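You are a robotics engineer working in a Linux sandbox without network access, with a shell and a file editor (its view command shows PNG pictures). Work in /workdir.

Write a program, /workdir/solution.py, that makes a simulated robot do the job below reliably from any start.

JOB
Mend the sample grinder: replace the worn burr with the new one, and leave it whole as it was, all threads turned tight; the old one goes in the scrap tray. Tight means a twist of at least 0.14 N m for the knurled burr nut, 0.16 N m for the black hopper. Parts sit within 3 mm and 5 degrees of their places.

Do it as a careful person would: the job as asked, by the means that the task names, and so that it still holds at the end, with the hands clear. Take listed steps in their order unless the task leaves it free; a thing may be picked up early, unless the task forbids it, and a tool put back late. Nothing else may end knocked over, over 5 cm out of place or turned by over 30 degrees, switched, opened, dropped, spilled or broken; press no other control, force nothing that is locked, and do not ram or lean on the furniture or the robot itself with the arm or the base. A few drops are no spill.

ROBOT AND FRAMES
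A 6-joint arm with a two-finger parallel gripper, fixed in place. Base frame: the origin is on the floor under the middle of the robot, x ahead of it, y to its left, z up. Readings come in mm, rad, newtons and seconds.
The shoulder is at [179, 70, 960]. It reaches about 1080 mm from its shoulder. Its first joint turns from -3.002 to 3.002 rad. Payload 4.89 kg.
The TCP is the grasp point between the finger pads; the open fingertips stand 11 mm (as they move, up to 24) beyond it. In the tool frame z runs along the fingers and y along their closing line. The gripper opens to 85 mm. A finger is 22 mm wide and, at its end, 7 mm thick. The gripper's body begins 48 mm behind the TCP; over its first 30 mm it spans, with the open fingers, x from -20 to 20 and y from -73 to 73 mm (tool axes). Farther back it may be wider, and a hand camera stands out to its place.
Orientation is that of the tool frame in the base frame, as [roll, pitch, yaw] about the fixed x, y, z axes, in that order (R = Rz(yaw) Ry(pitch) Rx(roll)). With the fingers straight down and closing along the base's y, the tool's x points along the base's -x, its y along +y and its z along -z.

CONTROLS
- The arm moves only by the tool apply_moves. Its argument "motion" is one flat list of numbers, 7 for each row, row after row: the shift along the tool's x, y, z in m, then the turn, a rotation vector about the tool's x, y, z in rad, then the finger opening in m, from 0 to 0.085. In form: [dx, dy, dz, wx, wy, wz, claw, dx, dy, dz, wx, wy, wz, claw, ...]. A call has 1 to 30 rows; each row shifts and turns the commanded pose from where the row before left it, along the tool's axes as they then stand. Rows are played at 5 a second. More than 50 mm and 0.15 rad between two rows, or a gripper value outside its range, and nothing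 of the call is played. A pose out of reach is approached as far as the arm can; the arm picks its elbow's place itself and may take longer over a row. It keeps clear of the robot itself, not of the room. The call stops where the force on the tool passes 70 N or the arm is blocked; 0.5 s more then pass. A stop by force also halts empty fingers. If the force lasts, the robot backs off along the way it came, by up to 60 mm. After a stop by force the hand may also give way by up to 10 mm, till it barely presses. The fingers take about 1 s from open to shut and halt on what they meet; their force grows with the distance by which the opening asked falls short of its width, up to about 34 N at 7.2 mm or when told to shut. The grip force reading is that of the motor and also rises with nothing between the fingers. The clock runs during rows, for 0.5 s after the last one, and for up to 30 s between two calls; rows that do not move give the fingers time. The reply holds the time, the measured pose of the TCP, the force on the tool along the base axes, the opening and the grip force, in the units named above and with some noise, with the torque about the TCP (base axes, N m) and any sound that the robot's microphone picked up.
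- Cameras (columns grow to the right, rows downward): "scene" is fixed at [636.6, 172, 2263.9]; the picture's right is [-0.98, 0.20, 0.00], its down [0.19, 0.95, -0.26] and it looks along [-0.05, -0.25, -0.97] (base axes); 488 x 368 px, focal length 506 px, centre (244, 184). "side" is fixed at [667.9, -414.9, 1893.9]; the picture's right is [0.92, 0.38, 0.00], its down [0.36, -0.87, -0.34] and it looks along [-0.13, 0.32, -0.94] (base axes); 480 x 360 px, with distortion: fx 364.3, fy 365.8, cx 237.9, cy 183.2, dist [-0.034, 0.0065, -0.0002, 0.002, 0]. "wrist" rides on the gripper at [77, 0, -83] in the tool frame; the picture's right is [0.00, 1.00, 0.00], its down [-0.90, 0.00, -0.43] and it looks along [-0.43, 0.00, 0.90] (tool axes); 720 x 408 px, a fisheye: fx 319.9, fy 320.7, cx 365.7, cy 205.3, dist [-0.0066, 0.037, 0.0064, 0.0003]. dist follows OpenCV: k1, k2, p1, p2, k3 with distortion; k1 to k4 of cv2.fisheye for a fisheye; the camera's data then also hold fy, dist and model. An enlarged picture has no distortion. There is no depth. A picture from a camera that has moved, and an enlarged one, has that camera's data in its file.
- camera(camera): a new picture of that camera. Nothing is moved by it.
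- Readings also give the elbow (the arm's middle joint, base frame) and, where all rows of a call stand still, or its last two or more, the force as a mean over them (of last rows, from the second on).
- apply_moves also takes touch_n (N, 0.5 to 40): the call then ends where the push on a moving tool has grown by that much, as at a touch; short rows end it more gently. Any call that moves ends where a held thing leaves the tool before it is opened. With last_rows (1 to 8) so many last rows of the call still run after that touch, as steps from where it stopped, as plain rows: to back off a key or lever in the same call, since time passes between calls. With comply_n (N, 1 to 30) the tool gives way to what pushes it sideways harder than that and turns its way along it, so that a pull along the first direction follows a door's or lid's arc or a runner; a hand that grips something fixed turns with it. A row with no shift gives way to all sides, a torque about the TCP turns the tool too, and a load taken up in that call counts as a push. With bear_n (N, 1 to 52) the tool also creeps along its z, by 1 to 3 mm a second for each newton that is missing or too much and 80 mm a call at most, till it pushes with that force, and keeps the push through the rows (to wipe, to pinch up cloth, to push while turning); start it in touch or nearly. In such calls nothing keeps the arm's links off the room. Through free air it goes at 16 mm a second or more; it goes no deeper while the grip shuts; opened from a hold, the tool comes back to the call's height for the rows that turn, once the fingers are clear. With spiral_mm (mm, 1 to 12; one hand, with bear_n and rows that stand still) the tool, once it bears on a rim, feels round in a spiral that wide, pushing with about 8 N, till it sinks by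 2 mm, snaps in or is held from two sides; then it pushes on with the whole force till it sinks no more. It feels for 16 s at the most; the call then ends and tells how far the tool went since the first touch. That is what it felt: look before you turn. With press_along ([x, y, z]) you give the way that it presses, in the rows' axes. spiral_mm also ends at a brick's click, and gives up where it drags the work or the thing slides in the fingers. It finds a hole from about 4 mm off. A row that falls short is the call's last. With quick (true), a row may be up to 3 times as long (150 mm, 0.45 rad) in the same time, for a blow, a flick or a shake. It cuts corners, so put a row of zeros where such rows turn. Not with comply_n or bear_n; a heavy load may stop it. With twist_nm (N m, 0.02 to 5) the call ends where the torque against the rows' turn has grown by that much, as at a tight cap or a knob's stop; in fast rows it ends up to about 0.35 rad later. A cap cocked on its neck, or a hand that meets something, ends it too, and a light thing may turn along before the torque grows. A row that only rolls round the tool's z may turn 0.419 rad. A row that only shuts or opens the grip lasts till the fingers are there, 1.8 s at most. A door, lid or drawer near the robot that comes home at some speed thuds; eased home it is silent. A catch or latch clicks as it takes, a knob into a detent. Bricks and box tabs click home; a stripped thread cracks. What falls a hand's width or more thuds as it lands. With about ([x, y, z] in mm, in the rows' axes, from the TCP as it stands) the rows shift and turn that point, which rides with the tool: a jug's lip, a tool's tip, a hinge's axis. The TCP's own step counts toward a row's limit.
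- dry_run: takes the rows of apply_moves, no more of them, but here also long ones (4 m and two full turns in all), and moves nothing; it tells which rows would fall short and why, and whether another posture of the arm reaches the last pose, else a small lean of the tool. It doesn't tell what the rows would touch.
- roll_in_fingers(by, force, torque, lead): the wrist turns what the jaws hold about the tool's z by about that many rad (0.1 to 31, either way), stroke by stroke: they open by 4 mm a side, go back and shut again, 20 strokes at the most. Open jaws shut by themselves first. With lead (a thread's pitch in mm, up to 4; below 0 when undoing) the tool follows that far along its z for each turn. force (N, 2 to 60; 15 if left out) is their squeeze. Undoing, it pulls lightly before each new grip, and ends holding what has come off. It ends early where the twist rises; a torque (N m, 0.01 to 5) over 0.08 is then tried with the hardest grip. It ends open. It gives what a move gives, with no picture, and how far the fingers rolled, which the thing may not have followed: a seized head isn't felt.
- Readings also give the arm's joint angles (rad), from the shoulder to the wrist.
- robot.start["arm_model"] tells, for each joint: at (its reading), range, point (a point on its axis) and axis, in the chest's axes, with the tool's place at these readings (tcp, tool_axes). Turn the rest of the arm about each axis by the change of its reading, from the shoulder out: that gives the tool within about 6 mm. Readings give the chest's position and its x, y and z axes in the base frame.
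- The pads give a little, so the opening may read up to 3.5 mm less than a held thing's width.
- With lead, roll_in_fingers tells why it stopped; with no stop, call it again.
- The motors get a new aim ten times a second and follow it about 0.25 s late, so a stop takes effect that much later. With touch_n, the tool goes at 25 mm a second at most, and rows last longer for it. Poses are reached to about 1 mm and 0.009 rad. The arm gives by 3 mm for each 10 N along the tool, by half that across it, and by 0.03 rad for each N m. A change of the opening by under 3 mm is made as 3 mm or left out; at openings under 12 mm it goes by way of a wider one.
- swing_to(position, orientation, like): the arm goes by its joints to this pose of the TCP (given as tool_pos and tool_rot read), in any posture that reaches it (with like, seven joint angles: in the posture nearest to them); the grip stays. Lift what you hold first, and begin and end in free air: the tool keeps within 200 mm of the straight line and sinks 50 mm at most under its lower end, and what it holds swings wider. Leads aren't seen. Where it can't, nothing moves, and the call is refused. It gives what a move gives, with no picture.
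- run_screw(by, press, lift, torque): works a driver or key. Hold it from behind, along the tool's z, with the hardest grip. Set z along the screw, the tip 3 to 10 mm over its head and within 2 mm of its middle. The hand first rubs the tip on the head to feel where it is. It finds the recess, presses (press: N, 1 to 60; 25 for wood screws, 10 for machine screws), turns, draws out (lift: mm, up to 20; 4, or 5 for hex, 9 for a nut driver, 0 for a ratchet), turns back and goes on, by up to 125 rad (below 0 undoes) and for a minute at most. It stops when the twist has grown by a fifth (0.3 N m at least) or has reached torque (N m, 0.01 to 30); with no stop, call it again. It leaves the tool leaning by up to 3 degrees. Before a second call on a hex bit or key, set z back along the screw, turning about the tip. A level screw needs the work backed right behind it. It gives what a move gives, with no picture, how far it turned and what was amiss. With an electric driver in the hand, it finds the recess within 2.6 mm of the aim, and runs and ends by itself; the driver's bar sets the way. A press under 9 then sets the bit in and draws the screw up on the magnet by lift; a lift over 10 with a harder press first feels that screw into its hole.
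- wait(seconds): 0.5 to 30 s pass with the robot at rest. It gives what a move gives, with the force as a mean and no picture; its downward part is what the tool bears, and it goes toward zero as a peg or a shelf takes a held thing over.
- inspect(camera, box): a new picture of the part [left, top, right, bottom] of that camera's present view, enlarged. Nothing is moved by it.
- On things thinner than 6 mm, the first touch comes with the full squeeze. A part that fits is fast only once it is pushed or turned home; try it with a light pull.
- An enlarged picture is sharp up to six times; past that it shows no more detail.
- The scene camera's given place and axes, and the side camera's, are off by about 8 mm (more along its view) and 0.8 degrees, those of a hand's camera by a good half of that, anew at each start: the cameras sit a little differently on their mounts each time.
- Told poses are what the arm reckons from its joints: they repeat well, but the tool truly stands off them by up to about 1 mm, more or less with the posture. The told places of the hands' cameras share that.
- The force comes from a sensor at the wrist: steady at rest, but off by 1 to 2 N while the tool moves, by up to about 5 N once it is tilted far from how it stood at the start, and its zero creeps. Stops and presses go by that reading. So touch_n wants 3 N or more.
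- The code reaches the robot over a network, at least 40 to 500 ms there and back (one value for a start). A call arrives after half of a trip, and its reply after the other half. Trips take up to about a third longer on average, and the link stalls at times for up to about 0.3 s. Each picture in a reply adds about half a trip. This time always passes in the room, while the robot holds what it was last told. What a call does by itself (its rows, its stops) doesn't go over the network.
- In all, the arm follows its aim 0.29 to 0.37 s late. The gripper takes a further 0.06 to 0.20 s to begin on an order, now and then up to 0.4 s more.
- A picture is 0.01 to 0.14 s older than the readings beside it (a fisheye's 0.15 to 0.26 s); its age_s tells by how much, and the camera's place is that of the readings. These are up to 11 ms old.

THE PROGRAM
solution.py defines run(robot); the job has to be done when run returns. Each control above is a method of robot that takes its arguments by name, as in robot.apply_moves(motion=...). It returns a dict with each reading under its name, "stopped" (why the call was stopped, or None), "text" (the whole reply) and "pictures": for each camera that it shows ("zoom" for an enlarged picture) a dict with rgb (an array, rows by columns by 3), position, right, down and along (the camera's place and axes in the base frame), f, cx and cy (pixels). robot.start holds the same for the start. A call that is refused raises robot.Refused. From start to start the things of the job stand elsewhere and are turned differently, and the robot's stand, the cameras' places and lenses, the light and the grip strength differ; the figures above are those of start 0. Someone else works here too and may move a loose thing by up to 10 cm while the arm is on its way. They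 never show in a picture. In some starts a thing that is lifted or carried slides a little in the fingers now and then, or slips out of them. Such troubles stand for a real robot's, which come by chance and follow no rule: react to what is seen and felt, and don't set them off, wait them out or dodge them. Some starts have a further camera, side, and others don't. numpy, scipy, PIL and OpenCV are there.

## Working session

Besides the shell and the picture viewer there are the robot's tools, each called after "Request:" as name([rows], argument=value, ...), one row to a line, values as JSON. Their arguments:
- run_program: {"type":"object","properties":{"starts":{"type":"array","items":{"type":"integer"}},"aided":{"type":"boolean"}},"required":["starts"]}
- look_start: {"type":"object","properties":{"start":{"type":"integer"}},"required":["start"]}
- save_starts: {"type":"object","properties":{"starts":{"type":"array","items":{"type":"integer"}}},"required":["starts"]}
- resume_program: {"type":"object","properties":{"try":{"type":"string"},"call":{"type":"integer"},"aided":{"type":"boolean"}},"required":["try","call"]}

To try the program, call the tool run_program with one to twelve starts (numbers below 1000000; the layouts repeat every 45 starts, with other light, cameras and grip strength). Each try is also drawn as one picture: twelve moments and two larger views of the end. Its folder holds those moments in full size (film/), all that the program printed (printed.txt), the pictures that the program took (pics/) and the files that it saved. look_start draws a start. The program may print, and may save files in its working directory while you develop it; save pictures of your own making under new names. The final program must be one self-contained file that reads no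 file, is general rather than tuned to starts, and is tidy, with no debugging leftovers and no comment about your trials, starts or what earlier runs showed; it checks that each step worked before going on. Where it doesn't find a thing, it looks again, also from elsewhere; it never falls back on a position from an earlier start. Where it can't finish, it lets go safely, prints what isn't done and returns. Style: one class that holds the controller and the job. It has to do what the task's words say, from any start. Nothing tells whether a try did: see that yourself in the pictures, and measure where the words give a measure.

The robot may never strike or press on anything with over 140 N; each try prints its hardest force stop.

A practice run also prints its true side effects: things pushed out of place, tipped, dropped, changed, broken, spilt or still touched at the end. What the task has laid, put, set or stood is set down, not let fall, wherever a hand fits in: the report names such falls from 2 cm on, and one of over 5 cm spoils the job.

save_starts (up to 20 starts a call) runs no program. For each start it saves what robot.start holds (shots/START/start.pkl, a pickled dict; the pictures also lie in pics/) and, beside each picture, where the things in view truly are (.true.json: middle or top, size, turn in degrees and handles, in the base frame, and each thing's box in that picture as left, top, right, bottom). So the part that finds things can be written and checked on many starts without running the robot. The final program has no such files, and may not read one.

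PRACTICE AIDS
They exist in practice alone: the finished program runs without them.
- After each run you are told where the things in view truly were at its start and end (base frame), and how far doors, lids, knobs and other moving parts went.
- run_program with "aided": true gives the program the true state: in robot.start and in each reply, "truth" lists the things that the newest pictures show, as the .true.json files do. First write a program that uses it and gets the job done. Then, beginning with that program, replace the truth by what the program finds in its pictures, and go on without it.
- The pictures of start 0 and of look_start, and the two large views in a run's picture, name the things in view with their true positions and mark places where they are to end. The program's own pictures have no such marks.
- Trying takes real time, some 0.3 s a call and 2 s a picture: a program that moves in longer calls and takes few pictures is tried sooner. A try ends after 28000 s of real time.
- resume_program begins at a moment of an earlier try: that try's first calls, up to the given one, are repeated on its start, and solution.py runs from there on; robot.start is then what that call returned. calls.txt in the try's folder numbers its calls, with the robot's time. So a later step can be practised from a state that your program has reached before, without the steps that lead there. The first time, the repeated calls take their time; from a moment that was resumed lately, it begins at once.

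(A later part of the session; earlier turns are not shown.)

```bash
cd /workdir && wc -l dev/main.py && cat final.sh mk.sh && sed -n 1,330p dev/main.py
```

```text
1619 dev/main.py
#!/bin/bash
# dev/main.py without the logging hooks -> solution.py
cd /workdir; python3 - <<'PY'
import re,ast
s=open('dev/main.py').read()
s=re.sub(r'    def note(_lie)?\(self, \*a\):\n        pass\n\n','',s)
s=re.sub(r' +self\.note(_lie)?\(.*\n','',s)
assert 'note' not in s
ast.parse(s); open('solution.py','w').write(s)
PY
#!/bin/bash
cd /workdir; cat dev/main.py dev/wrap.py $1 > solution.py; python3 -c "import ast;ast.parse(open('solution.py').read())"
"""Replace the sample grinder's worn burr.

Lengths are in mm, angles in rad, torques in N m. A part's foot is the middle
of its underside, its face the flat ring on its top. The tool's twist is its
turn about the vertical, counted from the direction in which the arm points.
"""
from contextlib import suppress
from itertools import groupby
from types import SimpleNamespace as Record

import cv2
import numpy as np
from scipy.ndimage import maximum_filter1d
from scipy.optimize import least_squares
from scipy.spatial import ConvexHull
from scipy.spatial.transform import Rotation

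UP = np.array([0., 0., 1.])

# shape: heights and radii of the outside; radii: edges of the face; bore: inner radius of the underside;
# lying: tilt when on its side; likeness: least match of its outline with pictures of it;
# seat: foot over the bench when assembled; grip: TCP over the foot; width: between the fingers;
# sink: how much deeper it can be gripped on the bench than in the grinder's neck;
# thread: length that is screwed; tight, torque: least and aimed twist.
BURR = dict(shape=((0, 16.5), (9.5, 16.5), (24, 11.45)), height=24, outer=16.5, radii=(11.45, 4.35), bore=4.35,
            lying=1.92, likeness=.42, seat=143, grip=27.5, width=33, sink=2.5, thread=0)
PARTS = {
    'hopper': Record(shape=((0, 35.5), (33, 35.5), (40, 28.6), (85, 28.6)), height=85, outer=35.5, radii=(28.6, 25.6),
                     bore=32, lying=1.69, likeness=.49, seat=136, grip=72, width=57.5, sink=0,
                     thread=4.5, pitch=2., tight=.16, torque=.24),
    'ring': Record(shape=((0, 26), (32, 26)), height=32, outer=26, radii=(26., 22.), bore=22.7,
                   lying=1.57, likeness=.46, seat=135, grip=34, width=52, sink=0, thread=0),
    'nut': Record(shape=((0, 10.35), (15, 10.35)), height=15, outer=10.35, radii=(10.35, 4.2), bore=4.2,
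                  lying=1.57, likeness=.52, seat=167, grip=26, width=20.4, sink=0,
                  thread=7.3, pitch=1.25, tight=.14, torque=.22),
    'worn burr': Record(**BURR),
    'new burr': Record(**BURR),
    'neck': Record(height=11.7, radii=(27.1,), seat=135),
}
SHAFT_TIP = 178
TRAY = Record(length=108, width=83, height=22, floor=4)
WALL = 180  # behind the front edge of the instruction card
BENCH_GUESS = 910  # only aims the first look; the height is then measured
STROKE = 2.75  # the greatest twist, either way, when turning a thread
LEANS = -.45, 1.2  # how far the hand can lean on the bench, with its camera below and above
SLIDE = 24  # room that is kept under a load, since it may slide down in the fingers
ATTEMPTS = 6


class GrinderMender:
    """Arm control, vision and the job.

    InterruptedError means that a step went wrong and may be tried again,
    RuntimeError that the job cannot be finished.
    """

    def __init__(self, robot):
        self.robot = robot
        self.troubles = RuntimeError, InterruptedError, robot.Refused
        self.reading = robot.start
        self.aim = self.tool_pose()
        self.claw = 85.
        self.read_arm_model(robot.start)
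        lens = self.make_view(robot.start['pictures']['wrist'], True)
        position, rotation = self.aim
        self.lens = dict(lens, position=(lens['position'] - position) @ rotation, axes=lens['axes'] @ rotation)
        self.mount = np.zeros(6)
        self.bench = BENCH_GUESS
        self.axis = None
        self.wood = None
        self.chart = None
        self.card = None
        self.tray = None
        self.stack = {name: PARTS[name].seat for name in ('worn burr', 'nut', 'ring', 'hopper')}
        self.places = {}
        self.spots = {}
        self.fallen = set()
        self.misses = []
        self.bumps = []
        self.first_views = []
        self.nut_normal = UP
        self.retries = 0
        self.held = None
        self.hold = None

    # ---- Geometry of the arm

    def read_arm_model(self, start):
        model = start['arm_model']
        points, axes = np.array(model['point']), np.array(model['axis'])
        self.base = points[0] + start['chest position']
        self.upper_arm = np.linalg.norm(np.cross(points[3] - points[1], axes[1]))
        self.forearm = np.linalg.norm(np.cross(points[4] - points[3], axes[1]))
        self.side_offset = (points[6] - points[0]) @ axes[1]
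        self.wrist_offset = abs((points[6] - points[4]) @ axes[5])
        self.hand_length = (model['tcp'] - points[5]) @ axes[6]

    def tool_pose(self):
        return (np.array(self.reading['tool_pos'], float),
                Rotation.from_euler('xyz', self.reading['tool_rot']).as_matrix())

    def heading(self, point):
        """The first joint's angle when the wrist stands over this point."""
        x, y, _ = point - self.base
        return np.arctan2(y, x) - np.arcsin(self.side_offset / max(np.hypot(x, y), self.side_offset))

    def wrist_joints(self, position, rotation):
        """The three wrist joints from the hand inward, and the normal of the arm's plane."""
        last = position - self.hand_length * rotation[:, 2]
        heading = self.heading(last)
        normal = np.array([-np.sin(heading), np.cos(heading), 0])
        middle = last - self.wrist_offset * self.unit(np.cross(rotation[:, 2], normal))
        return last, middle, middle - self.side_offset * normal, normal

    def within_reach(self, position, rotation, pivot=None):
        """The pose, leaned outward about a point of the tool as far as the arm's length demands."""
        if pivot is None:
            pivot = self.hold.foot if self.held else np.zeros(3)
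        fixed = position + rotation @ pivot
        for _ in range(200):
            *_, first, normal = self.wrist_joints(position, rotation)
            if np.linalg.norm(first - self.base) <= self.upper_arm + self.forearm - 4.5:
                break
            rotation = Rotation.from_rotvec(-.004 * normal).as_matrix() @ rotation
            position = fixed - rotation @ pivot
        return position, rotation

    @staticmethod
    def unit(vector):
        return vector / (np.linalg.norm(vector, axis=-1, keepdims=True) + 1e-12)

    @classmethod
    def swing(cls, start, end):
        """The rotation vector of the least turn from one direction to another."""
        axis = np.cross(start, end) + [1e-8, 0, 0]
        return cls.unit(axis) * np.arctan2(np.linalg.norm(axis), start @ end)

    @staticmethod
    def orient(yaw, lean=(0, 0, 0)):
        return (Rotation.from_rotvec(lean) * Rotation.from_euler('xyz', [np.pi, 0, np.pi + yaw])).as_matrix()

    def leaning(self, point, twist, lean):
        """The tool's orientation over a point with a twist, leaned about its own x and y."""
        return self.orient(self.heading(point) + twist) @ Rotation.from_rotvec([*lean, 0]).as_matrix()

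    def yaw_and_lean(self, position, rotation):
        lean = self.swing(-UP, rotation[:, 2])
        ahead = Rotation.from_rotvec(-lean).apply(-rotation[:, 0])
        heading = self.heading(position)
        return heading + (np.arctan2(ahead[1], ahead[0]) - heading + np.pi) % (2 * np.pi) - np.pi, lean

    def twist(self):
        return self.yaw_and_lean(*self.aim)[0] - self.heading(self.aim[0])

    # ---- Keeping clear

    def obstacles(self, ignore):
        """Upright cylinders as x, y, radius and height over the bench."""
        things = [[*foot[:2], PARTS[name].outer, foot[2] - self.bench + PARTS[name].height]
                  for name, foot in self.places.items() if name != ignore]
        if self.axis is not None:
            things += [[*self.axis[:2], radius, height] for radius, height in
                       ((120, 10), (85, 118), (54, 138), (36, self.stack_height()))]
        return np.array(things + self.bumps).reshape(-1, 4)

    def off_tray(self, points):
        """How far points are outside the tray's wall, seen from above."""
        x, y, _ = np.moveaxis(np.abs((points - self.tray.centre) @ self.tray.axes), -1, 0)
        return np.maximum(x - TRAY.length / 2, y - TRAY.width / 2)

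    def at_grinder(self, point):
        return np.linalg.norm((point - self.axis)[:2]) < 70

    def stack_height(self):
        return max([SHAFT_TIP] + [height + PARTS[name].height for name, height in self.stack.items()])

    def headroom(self):
        """How high over the bench the TCP must be for the fingers and their load to pass over the grinder."""
        return self.stack_height() + (self.hold.foot[2] + SLIDE if self.held else 38)

    def body(self, position, rotation, claw):
        """Spheres that cover the hand, its load, the wrist and the forearm."""
        spheres = [[0, 0, z, 44] for z in (-100, -140, -180)] + [[77, y, -92, 24] for y in (-10, 10)]
        for side in (-1, 1):
            spheres += [[0, side * (claw / 2 + 2), 12, 11], [0, side * (claw / 2 + 7), -15, 14],
                        [0, side * (claw / 4 + 32), -45, 21], [0, side * 38, -70, 22]]
        if self.held:
            spheres += [[*point, 0] for point in self.hold.rims]
        spheres = np.array(spheres, float)
        last, middle, first, normal = self.wrist_joints(position, rotation)
        span = np.linalg.norm(first - self.base)
        along = (span ** 2 + self.upper_arm ** 2 - self.forearm ** 2) / (2 * span)
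        toward = (first - self.base) / span
        across = np.sqrt(max(self.upper_arm ** 2 - along ** 2, 0))
        elbow = self.base + along * toward + across * np.cross(toward, normal)
        arm = [last, middle, (middle + first) / 2] + [first + share * (elbow - first) for share in (0, .2, .4, .6)]
        return np.vstack([position + spheres[:, :3] @ rotation.T, arm]), np.r_[spheres[:, 3], np.full(len(arm), 55)]

    def gaps(self, position, rotation, claw=None, ignore=None, lift=0.):
        """The least distance of the robot from the bench and from each obstacle, for one lift or an array of them."""
        centres, radii = self.body(position, rotation, self.claw if claw is None else claw)
        heights = centres[:, 2] - self.bench + np.array(lift)[..., None]
        gaps = [heights] + [np.maximum(np.hypot(*(centres[:, :2] - [x, y]).T) - radius, heights - height)
                            for x, y, radius, height in self.obstacles(ignore)]
        if self.tray is not None:
            gaps.append(np.maximum(self.off_tray(centres) * np.sign(self.off_tray(position)), heights - TRAY.height))
        if self.card is not None:
            along, behind, _ = ((centres - self.card.centre) @ self.card.axes).T
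            slope = .94 * (np.abs(behind - 96) - 96 + .36 * heights)
            gaps += [np.maximum(np.maximum(slope, np.abs(along) - 225), heights - 267), WALL - behind + 0 * heights]
        return np.moveaxis((np.array(gaps) - radii).min(-1), 0, -1)

    def crowding(self, position, rotation, claw=None, ignore=None):
        bench, *others = self.gaps(position, rotation, claw, ignore)
        others = np.array(others)
        nearness = np.minimum(others - 25, 0) ** 2 + 40 * np.minimum(others - 3, 0) ** 2
        return nearness.sum() + 100 * min(bench + 2, 0) ** 2

    # ---- Moving

    def play(self, rows, **options):
        """Play rows of shift and turn. Returns the reason for a stop, if there was one."""
        shifts, turns = zip(*rows)
        rows = list(zip(np.diff(np.cumsum([np.zeros(3), *shifts], 0).round(1), axis=0), turns))
        for first in range(0, len(rows), 30):
            chunk = rows[first:first + 30]
            motion = [float(value) for shift, turn in chunk for value in (*(shift / 1000), *turn, self.claw / 1000)]
            self.reading = self.robot.apply_moves(motion=motion, **options)
            self.follow(chunk)
            if self.held and self.reading['opening'] < self.claw + 3:
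                name, self.held = self.held, None
                self.lose(name, self.aim[0])
                raise InterruptedError(f'the {name} slipped out of the fingers')
            if self.reading['stopped']:
                if not options:
                    raise InterruptedError(self.reading['stopped'])
                return self.reading['stopped']
        return None

    def follow(self, rows):
        """Keep track of the commanded pose, from which the next rows start."""
        position, rotation = self.aim
        reached, turned = self.tool_pose()
        trail = [self.aim]
        for shift, turn in rows:
            trail += [(position + rotation @ shift * share, rotation @ Rotation.from_rotvec(turn * share).as_matrix())
                      for share in (.25, .5, .75, 1)]
            position, rotation = trail[-1]
        if self.reading['stopped']:
            position, rotation = min(trail, key=lambda pose: np.linalg.norm(pose[0] - reached)
                                     + 50 * np.linalg.norm(pose[1] - turned))
        if (np.linalg.norm(reached - position) > 5 or np.linalg.norm(turned - rotation) > .06
                or 'now the measured one' in self.reading['text']):
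            position, rotation = reached, turned
        elif not self.reading['stopped'] and np.linalg.norm(sum(shift for shift, _ in rows)) > 20:
            drift = Rotation.from_matrix(rotation.T @ turned).as_rotvec()
            position = position + .35 * (reached - position)
            rotation = rotation @ Rotation.from_rotvec(.35 * drift).as_matrix()
        self.aim = position, rotation

    @staticmethod
    def pause(count):
        return [(np.zeros(3), np.zeros(3))] * count

    def path(self, start, end, pace, extra=0):
        """Poses along a straight line, no farther apart than the pace."""
        (yaw0, lean0), (yaw1, lean1) = self.yaw_and_lean(*start), self.yaw_and_lean(*end)
        turn = np.hypot(yaw1 - yaw0, np.linalg.norm(lean1 - lean0))
        count = int(max(np.linalg.norm(end[0] - start[0]) / pace, turn / .135)) + 1 + extra
        return [self.within_reach(start[0] + share * (end[0] - start[0]),
                                  self.orient(yaw0 + share * (yaw1 - yaw0), lean0 + share * (lean1 - lean0)))
                for share in np.linspace(0, 1, count + 1)[1:]]

    def rows_between(self, start, end, pace):
        for extra in range(100):
            poses = [start] + self.path(start, end, pace, extra)
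            rows = [((p1 - p0) @ r0, Rotation.from_matrix(r0.T @ r1).as_rotvec())
                    for (p0, r0), (p1, r1) in zip(poses, poses[1:])]
            if all(np.linalg.norm(shift) < 49 and np.linalg.norm(turn) < .148 for shift, turn in rows):
                break
        return rows, poses[-1]

    def glide(self, *poses, pace=40., rest=0, **options):
        """Move in straight lines through the poses."""
        rows, start = [], self.aim
        for pose in poses:
            leg, start = self.rows_between(start, self.within_reach(*pose), pace)
            rows += leg
        return self.play(rows + self.pause(rest), **options)

    def route(self, *corners):
        """A way from the present pose through others that goes over what is in the way.

        A load stays low, but above the tray, and so high that the fingers would pass over it if it fell.
        """
        poses = [self.aim]
        for corner in corners:
            poses += self.path(poses[-1], corner, 25. if self.held else 38.)
        margins = np.clip(np.minimum(self.gaps(*poses[0]), self.gaps(*poses[-1])) - 1, 3, SLIDE if self.held else 15)
        levels = self.bench + np.arange(450, 0, -5.)
        blocked = [(self.gaps(*pose, lift=levels - pose[0][2]) < margins).any(-1) for pose in poses]
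        heights = maximum_filter1d([levels[flags].max(initial=self.bench) + 5 for flags in blocked], 3)
        if self.held:
            part = PARTS[self.held]
            least = max(TRAY.height + 5, part.height - part.grip + 25)
            heights = np.maximum(heights, [self.bench + least - (self.hold.rims @ r[2]).min() for _, r in poses])
        route = [(np.r_[p[:2], height if self.held and 0 < index < len(poses) - 1 else max(height, p[2])], r)
                 for index, ((p, r), height) in enumerate(zip(poses, heights))]
        return route + poses[-1:]

    def risk(self, route):
        """What is at stake on a route: more if it is long, high, or near the bench's edge or the tray."""
        points = np.array([position for position, _ in [self.aim] + route])
        middles = (points[1:] + points[:-1]) / 2
        falls = middles[:, 2] - self.bench - PARTS[self.held].grip
        lengths = np.maximum(np.linalg.norm(np.diff(points, axis=0), axis=1), 25)
        exposure = np.exp(-self.inland(middles) / 120) * (1 + 3 * (self.off_tray(middles) < 25))
        return np.sum(lengths * (falls ** 2 + 600) * exposure)

    def travel(self, position, rotation):
        """Move to a pose and come to rest. A load takes the safest of several ways."""
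        end = self.within_reach(position, rotation)
        route = self.route(end)
        if self.held and np.linalg.norm((end[0] - self.aim[0])[:2]) > 90:
            poses = self.path(self.aim, end, 50.)
            halfway = poses[len(poses) // 2]
            detours = [self.route((np.r_[point[:2], halfway[0][2]], halfway[1]), end)
                       for point in self.axis + self.circle(165, 0, 12) if np.hypot(*(point - self.base)[:2]) < 840]
            route = min([route] + detours, key=self.risk)
        self.pursue(route)
```

```bash
cd /workdir && sed -n 330,760p dev/main.py
```

```text
        self.pursue(route)

    def pursue(self, route):
        """Go along a route, feeling the way wherever it sinks among the parts, since one may have been moved."""
        tallest = max([PARTS[name].height for name in self.places], default=0)
        level = self.bench + tallest + (self.hold.foot[2] + 15 if self.held else 29)
        steps, start = [], self.aim[0]
        for end, rotation in route:
            if start[2] > level > end[2] + 4:
                steps.append((False, (start + (end - start) * (start[2] - level) / (start - end)[2], rotation)))
            steps.append((min(start[2], level) > end[2] + 4, (end, rotation)))
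            start = end
        legs = [(sinks, [pose for _, pose in leg]) for sinks, leg in groupby(steps, key=lambda step: step[0])]
        for index, (sinks, poses) in enumerate(legs, 1):
            if not sinks:
                self.glide(*poses, pace=26. if self.held else 40., rest=2 * (index == len(legs)))
            elif self.glide(*poses, pace=5., touch_n=10.):
                self.bumps.append([*self.aim[0][:2], 35, tallest])
                raise InterruptedError('the hand met something on its way down')

    def rise(self, height, pace=15.):
        self.glide((self.aim[0] + height * UP, self.aim[1]), pace=pace)

    def feel(self, position, rotation, force=4.):
        """Move slowly to a pose. Returns whether something was touched on the way."""
        return bool(self.glide((position, rotation), pace=2.5, touch_n=force))

    def roll(self, angle, pitch=0., pace=.4, **options):
        """Turn about the tool's axis, clockwise from above, following a thread's pitch."""
        count = int(abs(angle) / pace) + 1
        step = angle / count
        return self.play([(UP * pitch * step / (2 * np.pi), UP * step)] * count, **options)

    def set_claw(self, opening):
        self.claw = float(np.clip(opening, 0, 85))
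        self.play(self.pause(2))

    def grip(self, name, width=None):
        width = width or PARTS[name].width
        self.set_claw(width - 9)
        if not width - 4 < self.reading['opening'] < 2 * PARTS[name].outer + 4:
            raise InterruptedError(f'the fingers did not get hold of the {name}')

    def release(self, name):
        self.held = None
        self.set_claw(max(PARTS[name].width, self.reading['opening']) + 16)

    def lose(self, name, point):
        """Note that a part lies somewhere below a point, in an unknown pose."""
        self.stack.pop(name, None)
        self.places[name] = self.on_bench(point, self.stack_height() * self.at_grinder(point))
        self.fallen.add(name)

    # ---- Pictures

    @staticmethod
    def make_view(picture, on_hand):
        rgb = picture['rgb'].astype(np.float32)
        axes = Rotation.from_matrix([picture['right'], picture['down'], picture['along']]).as_matrix()
        return dict(picture, rgb=rgb, tone=np.sqrt(rgb + 4), axes=axes, on_hand=on_hand)

    def snapshot(self, camera='wrist'):
        picture = self.robot.camera(camera=camera)['pictures'][camera]
        return dict(self.make_view(picture, camera == 'wrist'), pose=self.aim)

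    def close_up(self, centre, radius):
        """An enlarged wrist picture of a level disc, or None if that is out of view."""
        position, rotation = self.tool_pose()
        lens = dict(self.lens, position=position + rotation @ self.lens['position'],
                    axes=self.lens['axes'] @ rotation.T)
        pixels = self.project(lens, centre + self.circle(radius, 0))
        size = lens['rgb'].shape[1::-1]
        low, high = np.clip([pixels.min(0) - 4, pixels.max(0) + 4], 0, size).astype(int)
        if (high - low).min() < 20:
            return None
        box = [int(value) for value in (*low, *high)]
        return self.make_view(self.robot.inspect(camera='wrist', box=box)['pictures']['zoom'], True)

    def camera_pose(self, view, mount=None):
        if not view['on_hand']:
            return view['position'], view['axes']
        mount = self.mount if mount is None else mount
        return view['position'] + mount[:3] @ view['axes'], Rotation.from_rotvec(mount[3:]).as_matrix() @ view['axes']

    def project(self, view, points):
        origin, axes = self.camera_pose(view)
        x, y, z = np.moveaxis((points - origin) @ axes.T, -1, 0)
        off_axis = np.hypot(x, y) + 1e-9
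        k = view.get('dist', np.zeros(4))
        if view.get('model') == 'fisheye':
            angle = np.arctan2(off_axis, z)
            scale = angle * np.polyval([k[3], k[2], k[1], k[0], 1], angle ** 2) / off_axis
        else:
            z = np.maximum(z, 1.)
            scale = np.polyval([k[1], k[0], 1], np.minimum(off_axis / z, 1.5) ** 2) / z
        fx, fy = view['f'], view.get('fy', view['f'])
        return np.stack([view['cx'] + fx * scale * x, view['cy'] + fy * scale * y], -1) - .5

    def sample(self, view, points, layer='rgb'):
        """A picture's values at a 2D array of points in space, and which of them it shows."""
        pixels = self.project(view, points).astype(np.float32)
        height, width = view['rgb'].shape[:2]
        seen = ((pixels > 1) & (pixels < [width - 2, height - 2])).all(-1)
        return cv2.remap(view[layer], pixels, None, cv2.INTER_LINEAR, borderMode=cv2.BORDER_REPLICATE), seen

    @staticmethod
    def circle(radius, height, count=8):
        angles = np.linspace(0, 2 * np.pi, count, endpoint=False)
        return np.stack([radius * np.cos(angles), radius * np.sin(angles), np.full(count, float(height))], -1)

    @classmethod
    def grid(cls, centre, half, step, normal=UP):
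        ticks = np.arange(-round(half / step), round(half / step) + 1) * step
        x, y = np.meshgrid(ticks, ticks)
        return centre + np.stack([x, y, 0 * x], -1) @ Rotation.from_rotvec(cls.swing(UP, normal)).as_matrix().T

    @classmethod
    def rims(cls, name, normal, count=8):
        """Circles round the outside of a part whose foot is at the origin."""
        circles = np.array([cls.circle(radius, height, count) for height, radius in PARTS[name].shape])
        return circles @ Rotation.from_rotvec(cls.swing(UP, normal)).as_matrix().T

    @staticmethod
    def peaks(score, points, count, spacing, least):
        score, found = score.copy(), []
        while len(found) < count and score.max() > least:
            found.append(points[np.unravel_index(score.argmax(), score.shape)])
            score[np.linalg.norm(points - found[-1], axis=-1) < spacing] = -np.inf
        return found

    def on_bench(self, point, height=0.):
        return np.r_[point[:2], self.bench + height]

    # ---- Round faces

    @staticmethod
    def edges(tone):
        """A picture's edges as complex numbers: their size is 0 to 1, their angle twice that of the edge."""
        tone = cv2.GaussianBlur(tone, (0, 0), 1.)
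        dx, dy = (np.atleast_3d(cv2.Sobel(tone, -1, *order, scale=1 / 8)) for order in ((1, 0), (0, 1)))
        return ((dx + 1j * dy) ** 2).sum(-1) / ((dx ** 2 + dy ** 2).sum(-1) + .02)

    def seen_edges(self, view, points):
        tone, seen = self.sample(view, points, 'tone')
        return self.edges(tone) * seen

    @staticmethod
    def agreement(edges, pattern):
        return sum(cv2.filter2D(share(edges).astype(np.float32), -1, share(pattern), borderType=cv2.BORDER_CONSTANT)
                   for share in (np.real, np.imag))

    def roundness(self, view, radii, points):
        """For each grid point, how well the picture's edges follow circles about it (0 to 1)."""
        step = np.linalg.norm(points[0, 1] - points[0, 0])
        x, y, _ = np.moveaxis(self.grid(0, max(radii) + 3 * step, step), -1, 0)
        bands = [np.exp(-.5 * ((np.hypot(x, y) - radius) / (.8 * step)) ** 2) for radius in radii]
        pattern = np.mean([band / band.sum() for band in bands], 0) * np.exp(2j * np.arctan2(y, x))
        return self.agreement(self.seen_edges(view, points), pattern)

    def rim_rays(self, view, rims, centre, normal, width):
        """Rays from the camera to the strongest edges near a part's rims, with each one's radius and depth."""
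        origin, axes = self.camera_pose(view)
        spokes = Rotation.from_rotvec(self.swing(UP, normal)).apply(self.circle(1, 0, 120))
        toward = self.unit(np.cross(normal, np.cross(origin - centre, normal)))
        offsets = np.linspace(-1.3, 1.3, 53) * width
        rays, found = [], []
        for radius, depth, between_pads in rims:
            shown = spokes[((depth == 0) | (spokes @ toward > .6)) & (between_pads * np.abs(spokes @ axes[0]) < .85)]
            middle = centre - depth * normal
            tone, seen = self.sample(view, middle + shown[:, None] * (radius + offsets)[:, None], 'tone')
            tone = cv2.GaussianBlur(tone, (0, 0), sigmaX=.14 / (offsets[1] - offsets[0]), sigmaY=.3)
            slope = np.linalg.norm(np.gradient(tone, offsets, axis=1), axis=-1)
            best = (slope * np.exp(-.5 * (offsets / width) ** 2))[:, 2:-2].argmax(1) + 2
            found.append(seen.all(1) & (slope[np.arange(len(best)), best] > .5))
            points = middle + shown * (radius + offsets[best])[:, None]
            rays.append(np.c_[points - origin, np.tile([radius, depth], (len(points), 1))][found[-1]])
        return np.vstack(rays), np.concatenate(found).mean()

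    def fit_face(self, view, rims, centre, normal, free_tilt):
        """Fit rims to the edges. Returns the face's centre, its normal and the share of the rims that was seen."""
        origin = self.camera_pose(view)[0]
        state = np.r_[centre, normal[:2] / normal[2]]
        tolerance = .4 + .008 * rims[0][0]

        def misfit(values):
            full = np.r_[values, state[len(values):], 1]
            axis = self.unit(full[3:])
            middles = full[:3] - origin - rays[:, 4:] * axis
            hits = rays[:, :3] * (middles @ axis / (rays[:, :3] @ axis))[:, None]
            return np.linalg.norm(hits - middles, axis=1) - rays[:, 3]

        for width, free in zip((1.4, 1.2, 1., .9), (3, 5, 5, 5) if free_tilt else (3, 3, 3)):
            rays, found = self.rim_rays(view, rims, centre, normal, width)
            if len(rays) < 60:
                return centre, normal, 0.
            fit = least_squares(misfit, state[:free], loss='cauchy', f_scale=tolerance,
                                x_scale=[1, 1, 1, .02, .02][:free])
            state[:free] = fit.x
            centre, normal = state[:3].copy(), self.unit(np.r_[state[3:], 1])
        return centre, normal, found * np.mean(np.abs(fit.fun) < tolerance)

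    def colour_fits(self, view, name, centre, normal, glare_passes=True):
        """Whether a face is brass, red, rust or steel as it should be, judged against the wood."""
        if self.wood is None or name in ('hopper', 'neck'):
            return True
        ring = Rotation.from_rotvec(self.swing(UP, normal)).apply(self.circle(np.mean(PARTS[name].radii), 0, 24))
        rgb = self.sample(view, centre + ring[None])[0][0]
        if np.median(rgb[:, :2]) > 250:
            return glare_passes
        red, yellow, _ = (self.hue(rgb) - self.wood).T
        return {'nut': np.percentile(yellow - red, 80) > .25,
                'ring': np.percentile(red - yellow, 70) > .3,
                'worn burr': np.median(red) > .12 and np.median(yellow - red) < .25,
                'new burr': np.median(red + yellow) < -.1}[name]

    def measure(self, name, foot, search=8., lifts=(0,), normals=(UP,), free_tilt=False, on_shaft=False):
        """Measure a part near a guess in an enlarged picture. Returns None if it is not there.

        The lifts are other heights to try: straight up for a held part, else along the line of sight.
        """
        part = PARTS[name]
        radius = part.radii[0]
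        radii = (radius,) if on_shaft else part.radii
        held = name == self.held
        guess = foot + part.height * normals[0]
        view = self.close_up(guess + held * np.mean(lifts) * UP, radius + max(search, 6) + 2 + held * np.ptp(lifts) / 3)
        if view is None:
            return None
        origin = self.camera_pose(view)[0]
        options = []
        for lift in lifts:
            middle = guess + lift * (UP if held else (origin - guess) / (origin - guess)[2])
            for normal in normals:
                points = self.grid(middle, radius + search + 2, .4 + .004 * radius, normal)
                score = self.roundness(view, radii, points) * (np.linalg.norm(points - middle, axis=-1) <= search)
                options.append((score.max(), points[np.unravel_index(score.argmax(), score.shape)], normal))
        rims = [(rim, 0, held and rim == radius) for rim in radii]
        if held and name == 'nut':
            rims.append((radius, part.height, False))
        fits = [(roundness, *self.fit_face(view, rims, centre, normal, free_tilt))
                for roundness, centre, normal in sorted(options, key=lambda option: -option[0])[:5 if held else 1]]
        roundness, centre, normal, quality = max(fits, key=lambda fit: fit[3] + .5 * fit[0])
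        self.note(name, roundness, quality, view, centre, normal)
        clear = roundness > .36 and quality > .56 if on_shaft else roundness > .45 and quality > (.86 if held else .7)
        if not (clear and self.colour_fits(view, name, centre, normal)):
            return None
        return Record(foot=centre - part.height * normal, normal=normal, centre=centre, view=view, origin=origin)

    def note(self, *a):
        pass

    def levelled(self, name, sight, height):
        """A measured part's foot, given how high over the bench that is."""
        ray = sight.centre - sight.origin
        top = self.bench + height + PARTS[name].height
        return self.on_bench(sight.origin + ray * (top - sight.origin[2]) / ray[2], height)

    def spot_faces(self, view, name, foot, search):
        """Likely feet of a part, at the given foot's height, in a plain picture."""
        part = PARTS[name]
        top = foot + part.height * UP
        points = self.grid(top, search + max(part.radii), .8)
        score = self.roundness(view, part.radii, points)
        return [point - part.height * UP for point in self.peaks(score, points, 3, 15, .45)]

    def vantage(self, target, twist, in_tool):
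        """A pose clear of obstacles from which the target lies at a given place in the tool's frame, or farther."""
        for twist in sorted(np.r_[twist, np.linspace(-2.8, 2.8, 8)], key=lambda other: abs(other - twist)):
            rotation = self.orient(self.heading(target) + twist)
            for extra in range(0, 260, 20):
                offset = np.array(in_tool, float) + extra * UP
                pose = self.within_reach(target - rotation @ offset, rotation, offset)
                if self.gaps(*pose).min() > 12:
                    return pose
        raise InterruptedError('there is no clear place to look from')

    # ---- Toppled parts

    def sketch(self, name, normal, foot, origin, flatten, size):
        """The edges that a part shows to a camera, in a square about its middle."""
        part = PARTS[name]
        rims = foot + self.rims(name, normal, 24)
        patches = [np.vstack(pair) for pair in zip(rims, rims[1:])]
        end, radii = -1, part.radii
        if (origin - rims.mean((0, 1))) @ normal < 0:
            patches, end, radii = patches[::-1], 0, (part.outer, part.bore)
        middle = rims[end].mean(0)
        if (origin - middle) @ (middle - rims.mean((0, 1))) > 0:
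            patches += [middle + (rims[end] - middle) * radius / radii[0] for radius in radii]
        canvas = np.zeros((size, size), np.uint8)
        for index, patch in enumerate(patches):
            pixels = flatten(patch) - flatten(foot + part.height / 2 * normal) + size // 2
            outline = cv2.convexHull((8 * pixels).astype(np.int32))
            cv2.fillConvexPoly(canvas, outline, 50 + 50 * (index % 2), cv2.LINE_AA, 3)
        return self.edges(canvas.astype(np.float32) / 50)

    def match_lies(self, views, name, near, search, floors, normals):
        """For each normal, the place at which a part best explains the edges in several views.

        The part's lowest point is on one of the floors. Poses in which it can rest by itself are favoured.
        """
        part = PARTS[name]
        step = np.hypot(part.height, 2 * part.outer) / 48
        points = self.grid(self.on_bench(near, np.mean(floors) + part.outer), search + 50 * step, step)
        cameras = [(self.camera_pose(view)[0], self.seen_edges(view, points)) for view in views]
        lies = []
        for normal in normals:
            foot = self.on_bench(near, -self.rims(name, normal, 24)[..., 2].min())
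            middles = np.vstack([self.grid(foot + (floor + part.height / 2 * normal[2]) * UP, search, step)
                                 for floor in floors])
            feet = middles - part.height / 2 * normal
            scores = []
            for origin, edges in cameras:
                def flatten(spots):
                    rays = spots - origin
                    hits = origin + rays * (points[0, 0, 2] - origin[2]) / rays[..., 2:]
                    return (hits - points[0, 0])[..., :2] / step

                pattern = self.sketch(name, normal, feet.mean((0, 1)), origin, flatten, 81)
                score = cv2.dilate(self.agreement(edges, pattern), np.ones((3, 3)))
                score = score / np.sqrt(np.abs(pattern).sum() * 500)
                scores.append(cv2.remap(score, flatten(middles).astype(np.float32), None, cv2.INTER_LINEAR))
            score = np.mean(scores, 0) * self.vacant(middles, name, 0)
            resting = np.abs(np.cos([0, part.lying, np.pi]) - normal[2]).min() < .002
            lies.append(Record(score=score.max() + .08 * resting, normal=normal,
                               foot=feet.reshape(-1, 3)[score.argmax()].copy()))
        return sorted(lies, key=lambda lie: -lie.score)

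    def find_lie(self, views, name, near, floors):
        """The pose of a part near a place that agrees best with several views."""
        part = PARTS[name]

        def normals(count):
            return np.vstack([self.circle(np.sin(tilt), np.cos(tilt), int(count * np.sin(tilt)) + 1)
                              for tilt in np.r_[np.linspace(0, np.pi, 13), part.lying]])

        fine = normals(71.9)
        lies = [self.match_lies(views, name, self.middle(name, lie), 5, floors, fine[fine @ lie.normal > .96])[0]
                for lie in self.match_lies(views, name, near, 30 + part.outer, floors, normals(29.9))[:4]]
        if name == 'ring':
            lies = [self.checked_ring(views, lie) for lie in lies]
        return max(lies, key=lambda lie: lie.score)

    @staticmethod
    def middle(name, lie):
        return lie.foot + PARTS[name].height / 2 * lie.normal

    @staticmethod
    def reverse(name, lie):
        return Record(**dict(vars(lie), foot=lie.foot + PARTS[name].height * lie.normal, normal=-lie.normal))

    def checked_ring(self, views, lie):
        """Judge the ring's pose by colour: both its ends are red, its foot is lined with red and its top with steel."""
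        spokes = Rotation.from_rotvec(self.swing(UP, lie.normal)).apply(self.circle(19.5, 0, 36))
        red_ends = upside_down = 0
        for view in views:
            toward = self.unit(self.camera_pose(view)[0] - self.middle('ring', lie))
            facing = toward @ lie.normal
            end = lie.foot + (facing > 0) * PARTS['ring'].height * lie.normal
            lining = end + spokes[np.argsort(spokes @ toward)[:9]]
            red, yellow, _ = (self.hue(self.sample(view, lining[None])[0][0]) - self.wood).T
            red_ends += self.colour_fits(view, 'ring', end, lie.normal, glare_passes=False)
            upside_down += facing * (np.median(red - yellow) - .35)
        lie.score *= red_ends >= 2
        return self.reverse('ring', lie) if upside_down > 0 else lie

    def examine(self, name, near, floors=range(0, 11, 2)):
        """Look from four sides at a place where a part may lie in any pose, and in doubt from four more.

        Returns its foot and normal, or None.
        """
        part = PARTS[name]
        views = []
        for twists, offset, least in (((-2.35, -.8, .8, 2.35), -60, part.likeness + .12),
                                      ((-2.8, -1.5, 0., 1.5), -25, part.likeness)):
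            middle = self.on_bench(near, np.mean(floors) + part.outer)
            for twist in sorted(twists, reverse=bool(self.twist() > 0)):
                self.travel(*self.vantage(middle, twist + .2 * (self.retries % 3), (offset, 0, 100 + part.outer)))
                views.append(self.close_up(middle, 2 * part.outer + 45) or self.snapshot())
            lie = self.find_lie(views, name, near, floors)
            self.note_lie(name, near, floors, views, lie)
            if not part.likeness - .06 < lie.score < least:
                break
            near = self.middle(name, lie)
        return lie if lie.score > least else None

    def note_lie(self, *a):
        pass

    def changes(self, name):
        """Places where the bench no longer looks as it did at first, other than those of the known things."""
        part = PARTS[name]
        points = self.grid(self.on_bench(self.axis, part.outer), 480, 3)
        differences = []
        for before in self.first_views:
            self.travel(*before['pose'])
            (old, seen), (new, _) = (self.sample(view, points, 'tone') for view in (before, self.snapshot()))
            differences.append(cv2.GaussianBlur(np.linalg.norm(new - old, axis=-1) * seen, (0, 0), part.outer / 6))
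        score = np.sort(differences, 0)[-3:-1].mean(0) * self.accessible(points) * self.vacant(points, name, 10)
        return [self.on_bench(point) for point in self.peaks(score, points, 4, 45, .6)]

    def toppled_grasp(self, name, lie):
        """The grasp on a toppled part that keeps clear and lets the hand turn it most nearly upright.

        A small part that lies against something is taken by its ends, just to get it into the open.
        """
        part = PARTS[name]
        heights = lie.foot[2] + self.rims(name, lie.normal, 24)[..., 2]
        level = np.hypot(*lie.normal[:2])
        off_middle = max(part.height / 6, 11 - part.height / 2) * level * (part.thread > 0)
        waist = self.middle(name, lie) + off_middle * lie.normal
        grasps = []
        for twist in np.linspace(-2.95, 2.95, 40):
            for lean in [(0, 0), (0, .3), (0, -.3), (.25, 0), (-.25, 0), (.5, 0), (-.5, 0)]:
                rotation = self.leaning(waist, twist, lean)
                x, y, z = lie.normal @ rotation
                tilt = np.arctan2(x, -z)
                if abs(y) < .17:
                    point, depth, width, claw = waist, 13 + 17 * level, part.width, min(2 * part.outer + 14, 85)
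                    cost = 3000 * abs(tilt - np.clip(tilt, *LEANS)) + 20000 * y ** 2
                elif abs(y) > .92 and part.height < 60:
                    point, depth, width, claw = self.middle(name, lie), 6, part.height, part.height + 22
                    cost = 4000 + 20000 * x ** 2 + 3000 * z ** 2
                else:
                    continue
                height = max(heights.min() + 26, heights.max() - depth) + 3 * abs(lean[1]) + .6 * width * abs(lean[0])
                pose = np.r_[point[:2], height - 16] - 16 * rotation[:, 2], rotation
                cost += 600 * abs(lean[0]) + 300 * abs(lean[1]) + self.awkwardness(pose, claw, name)
                grasps.append(Record(cost=cost, pose=pose, width=width, claw=claw))
        return min(grasps, key=lambda grasp: grasp.cost)
```

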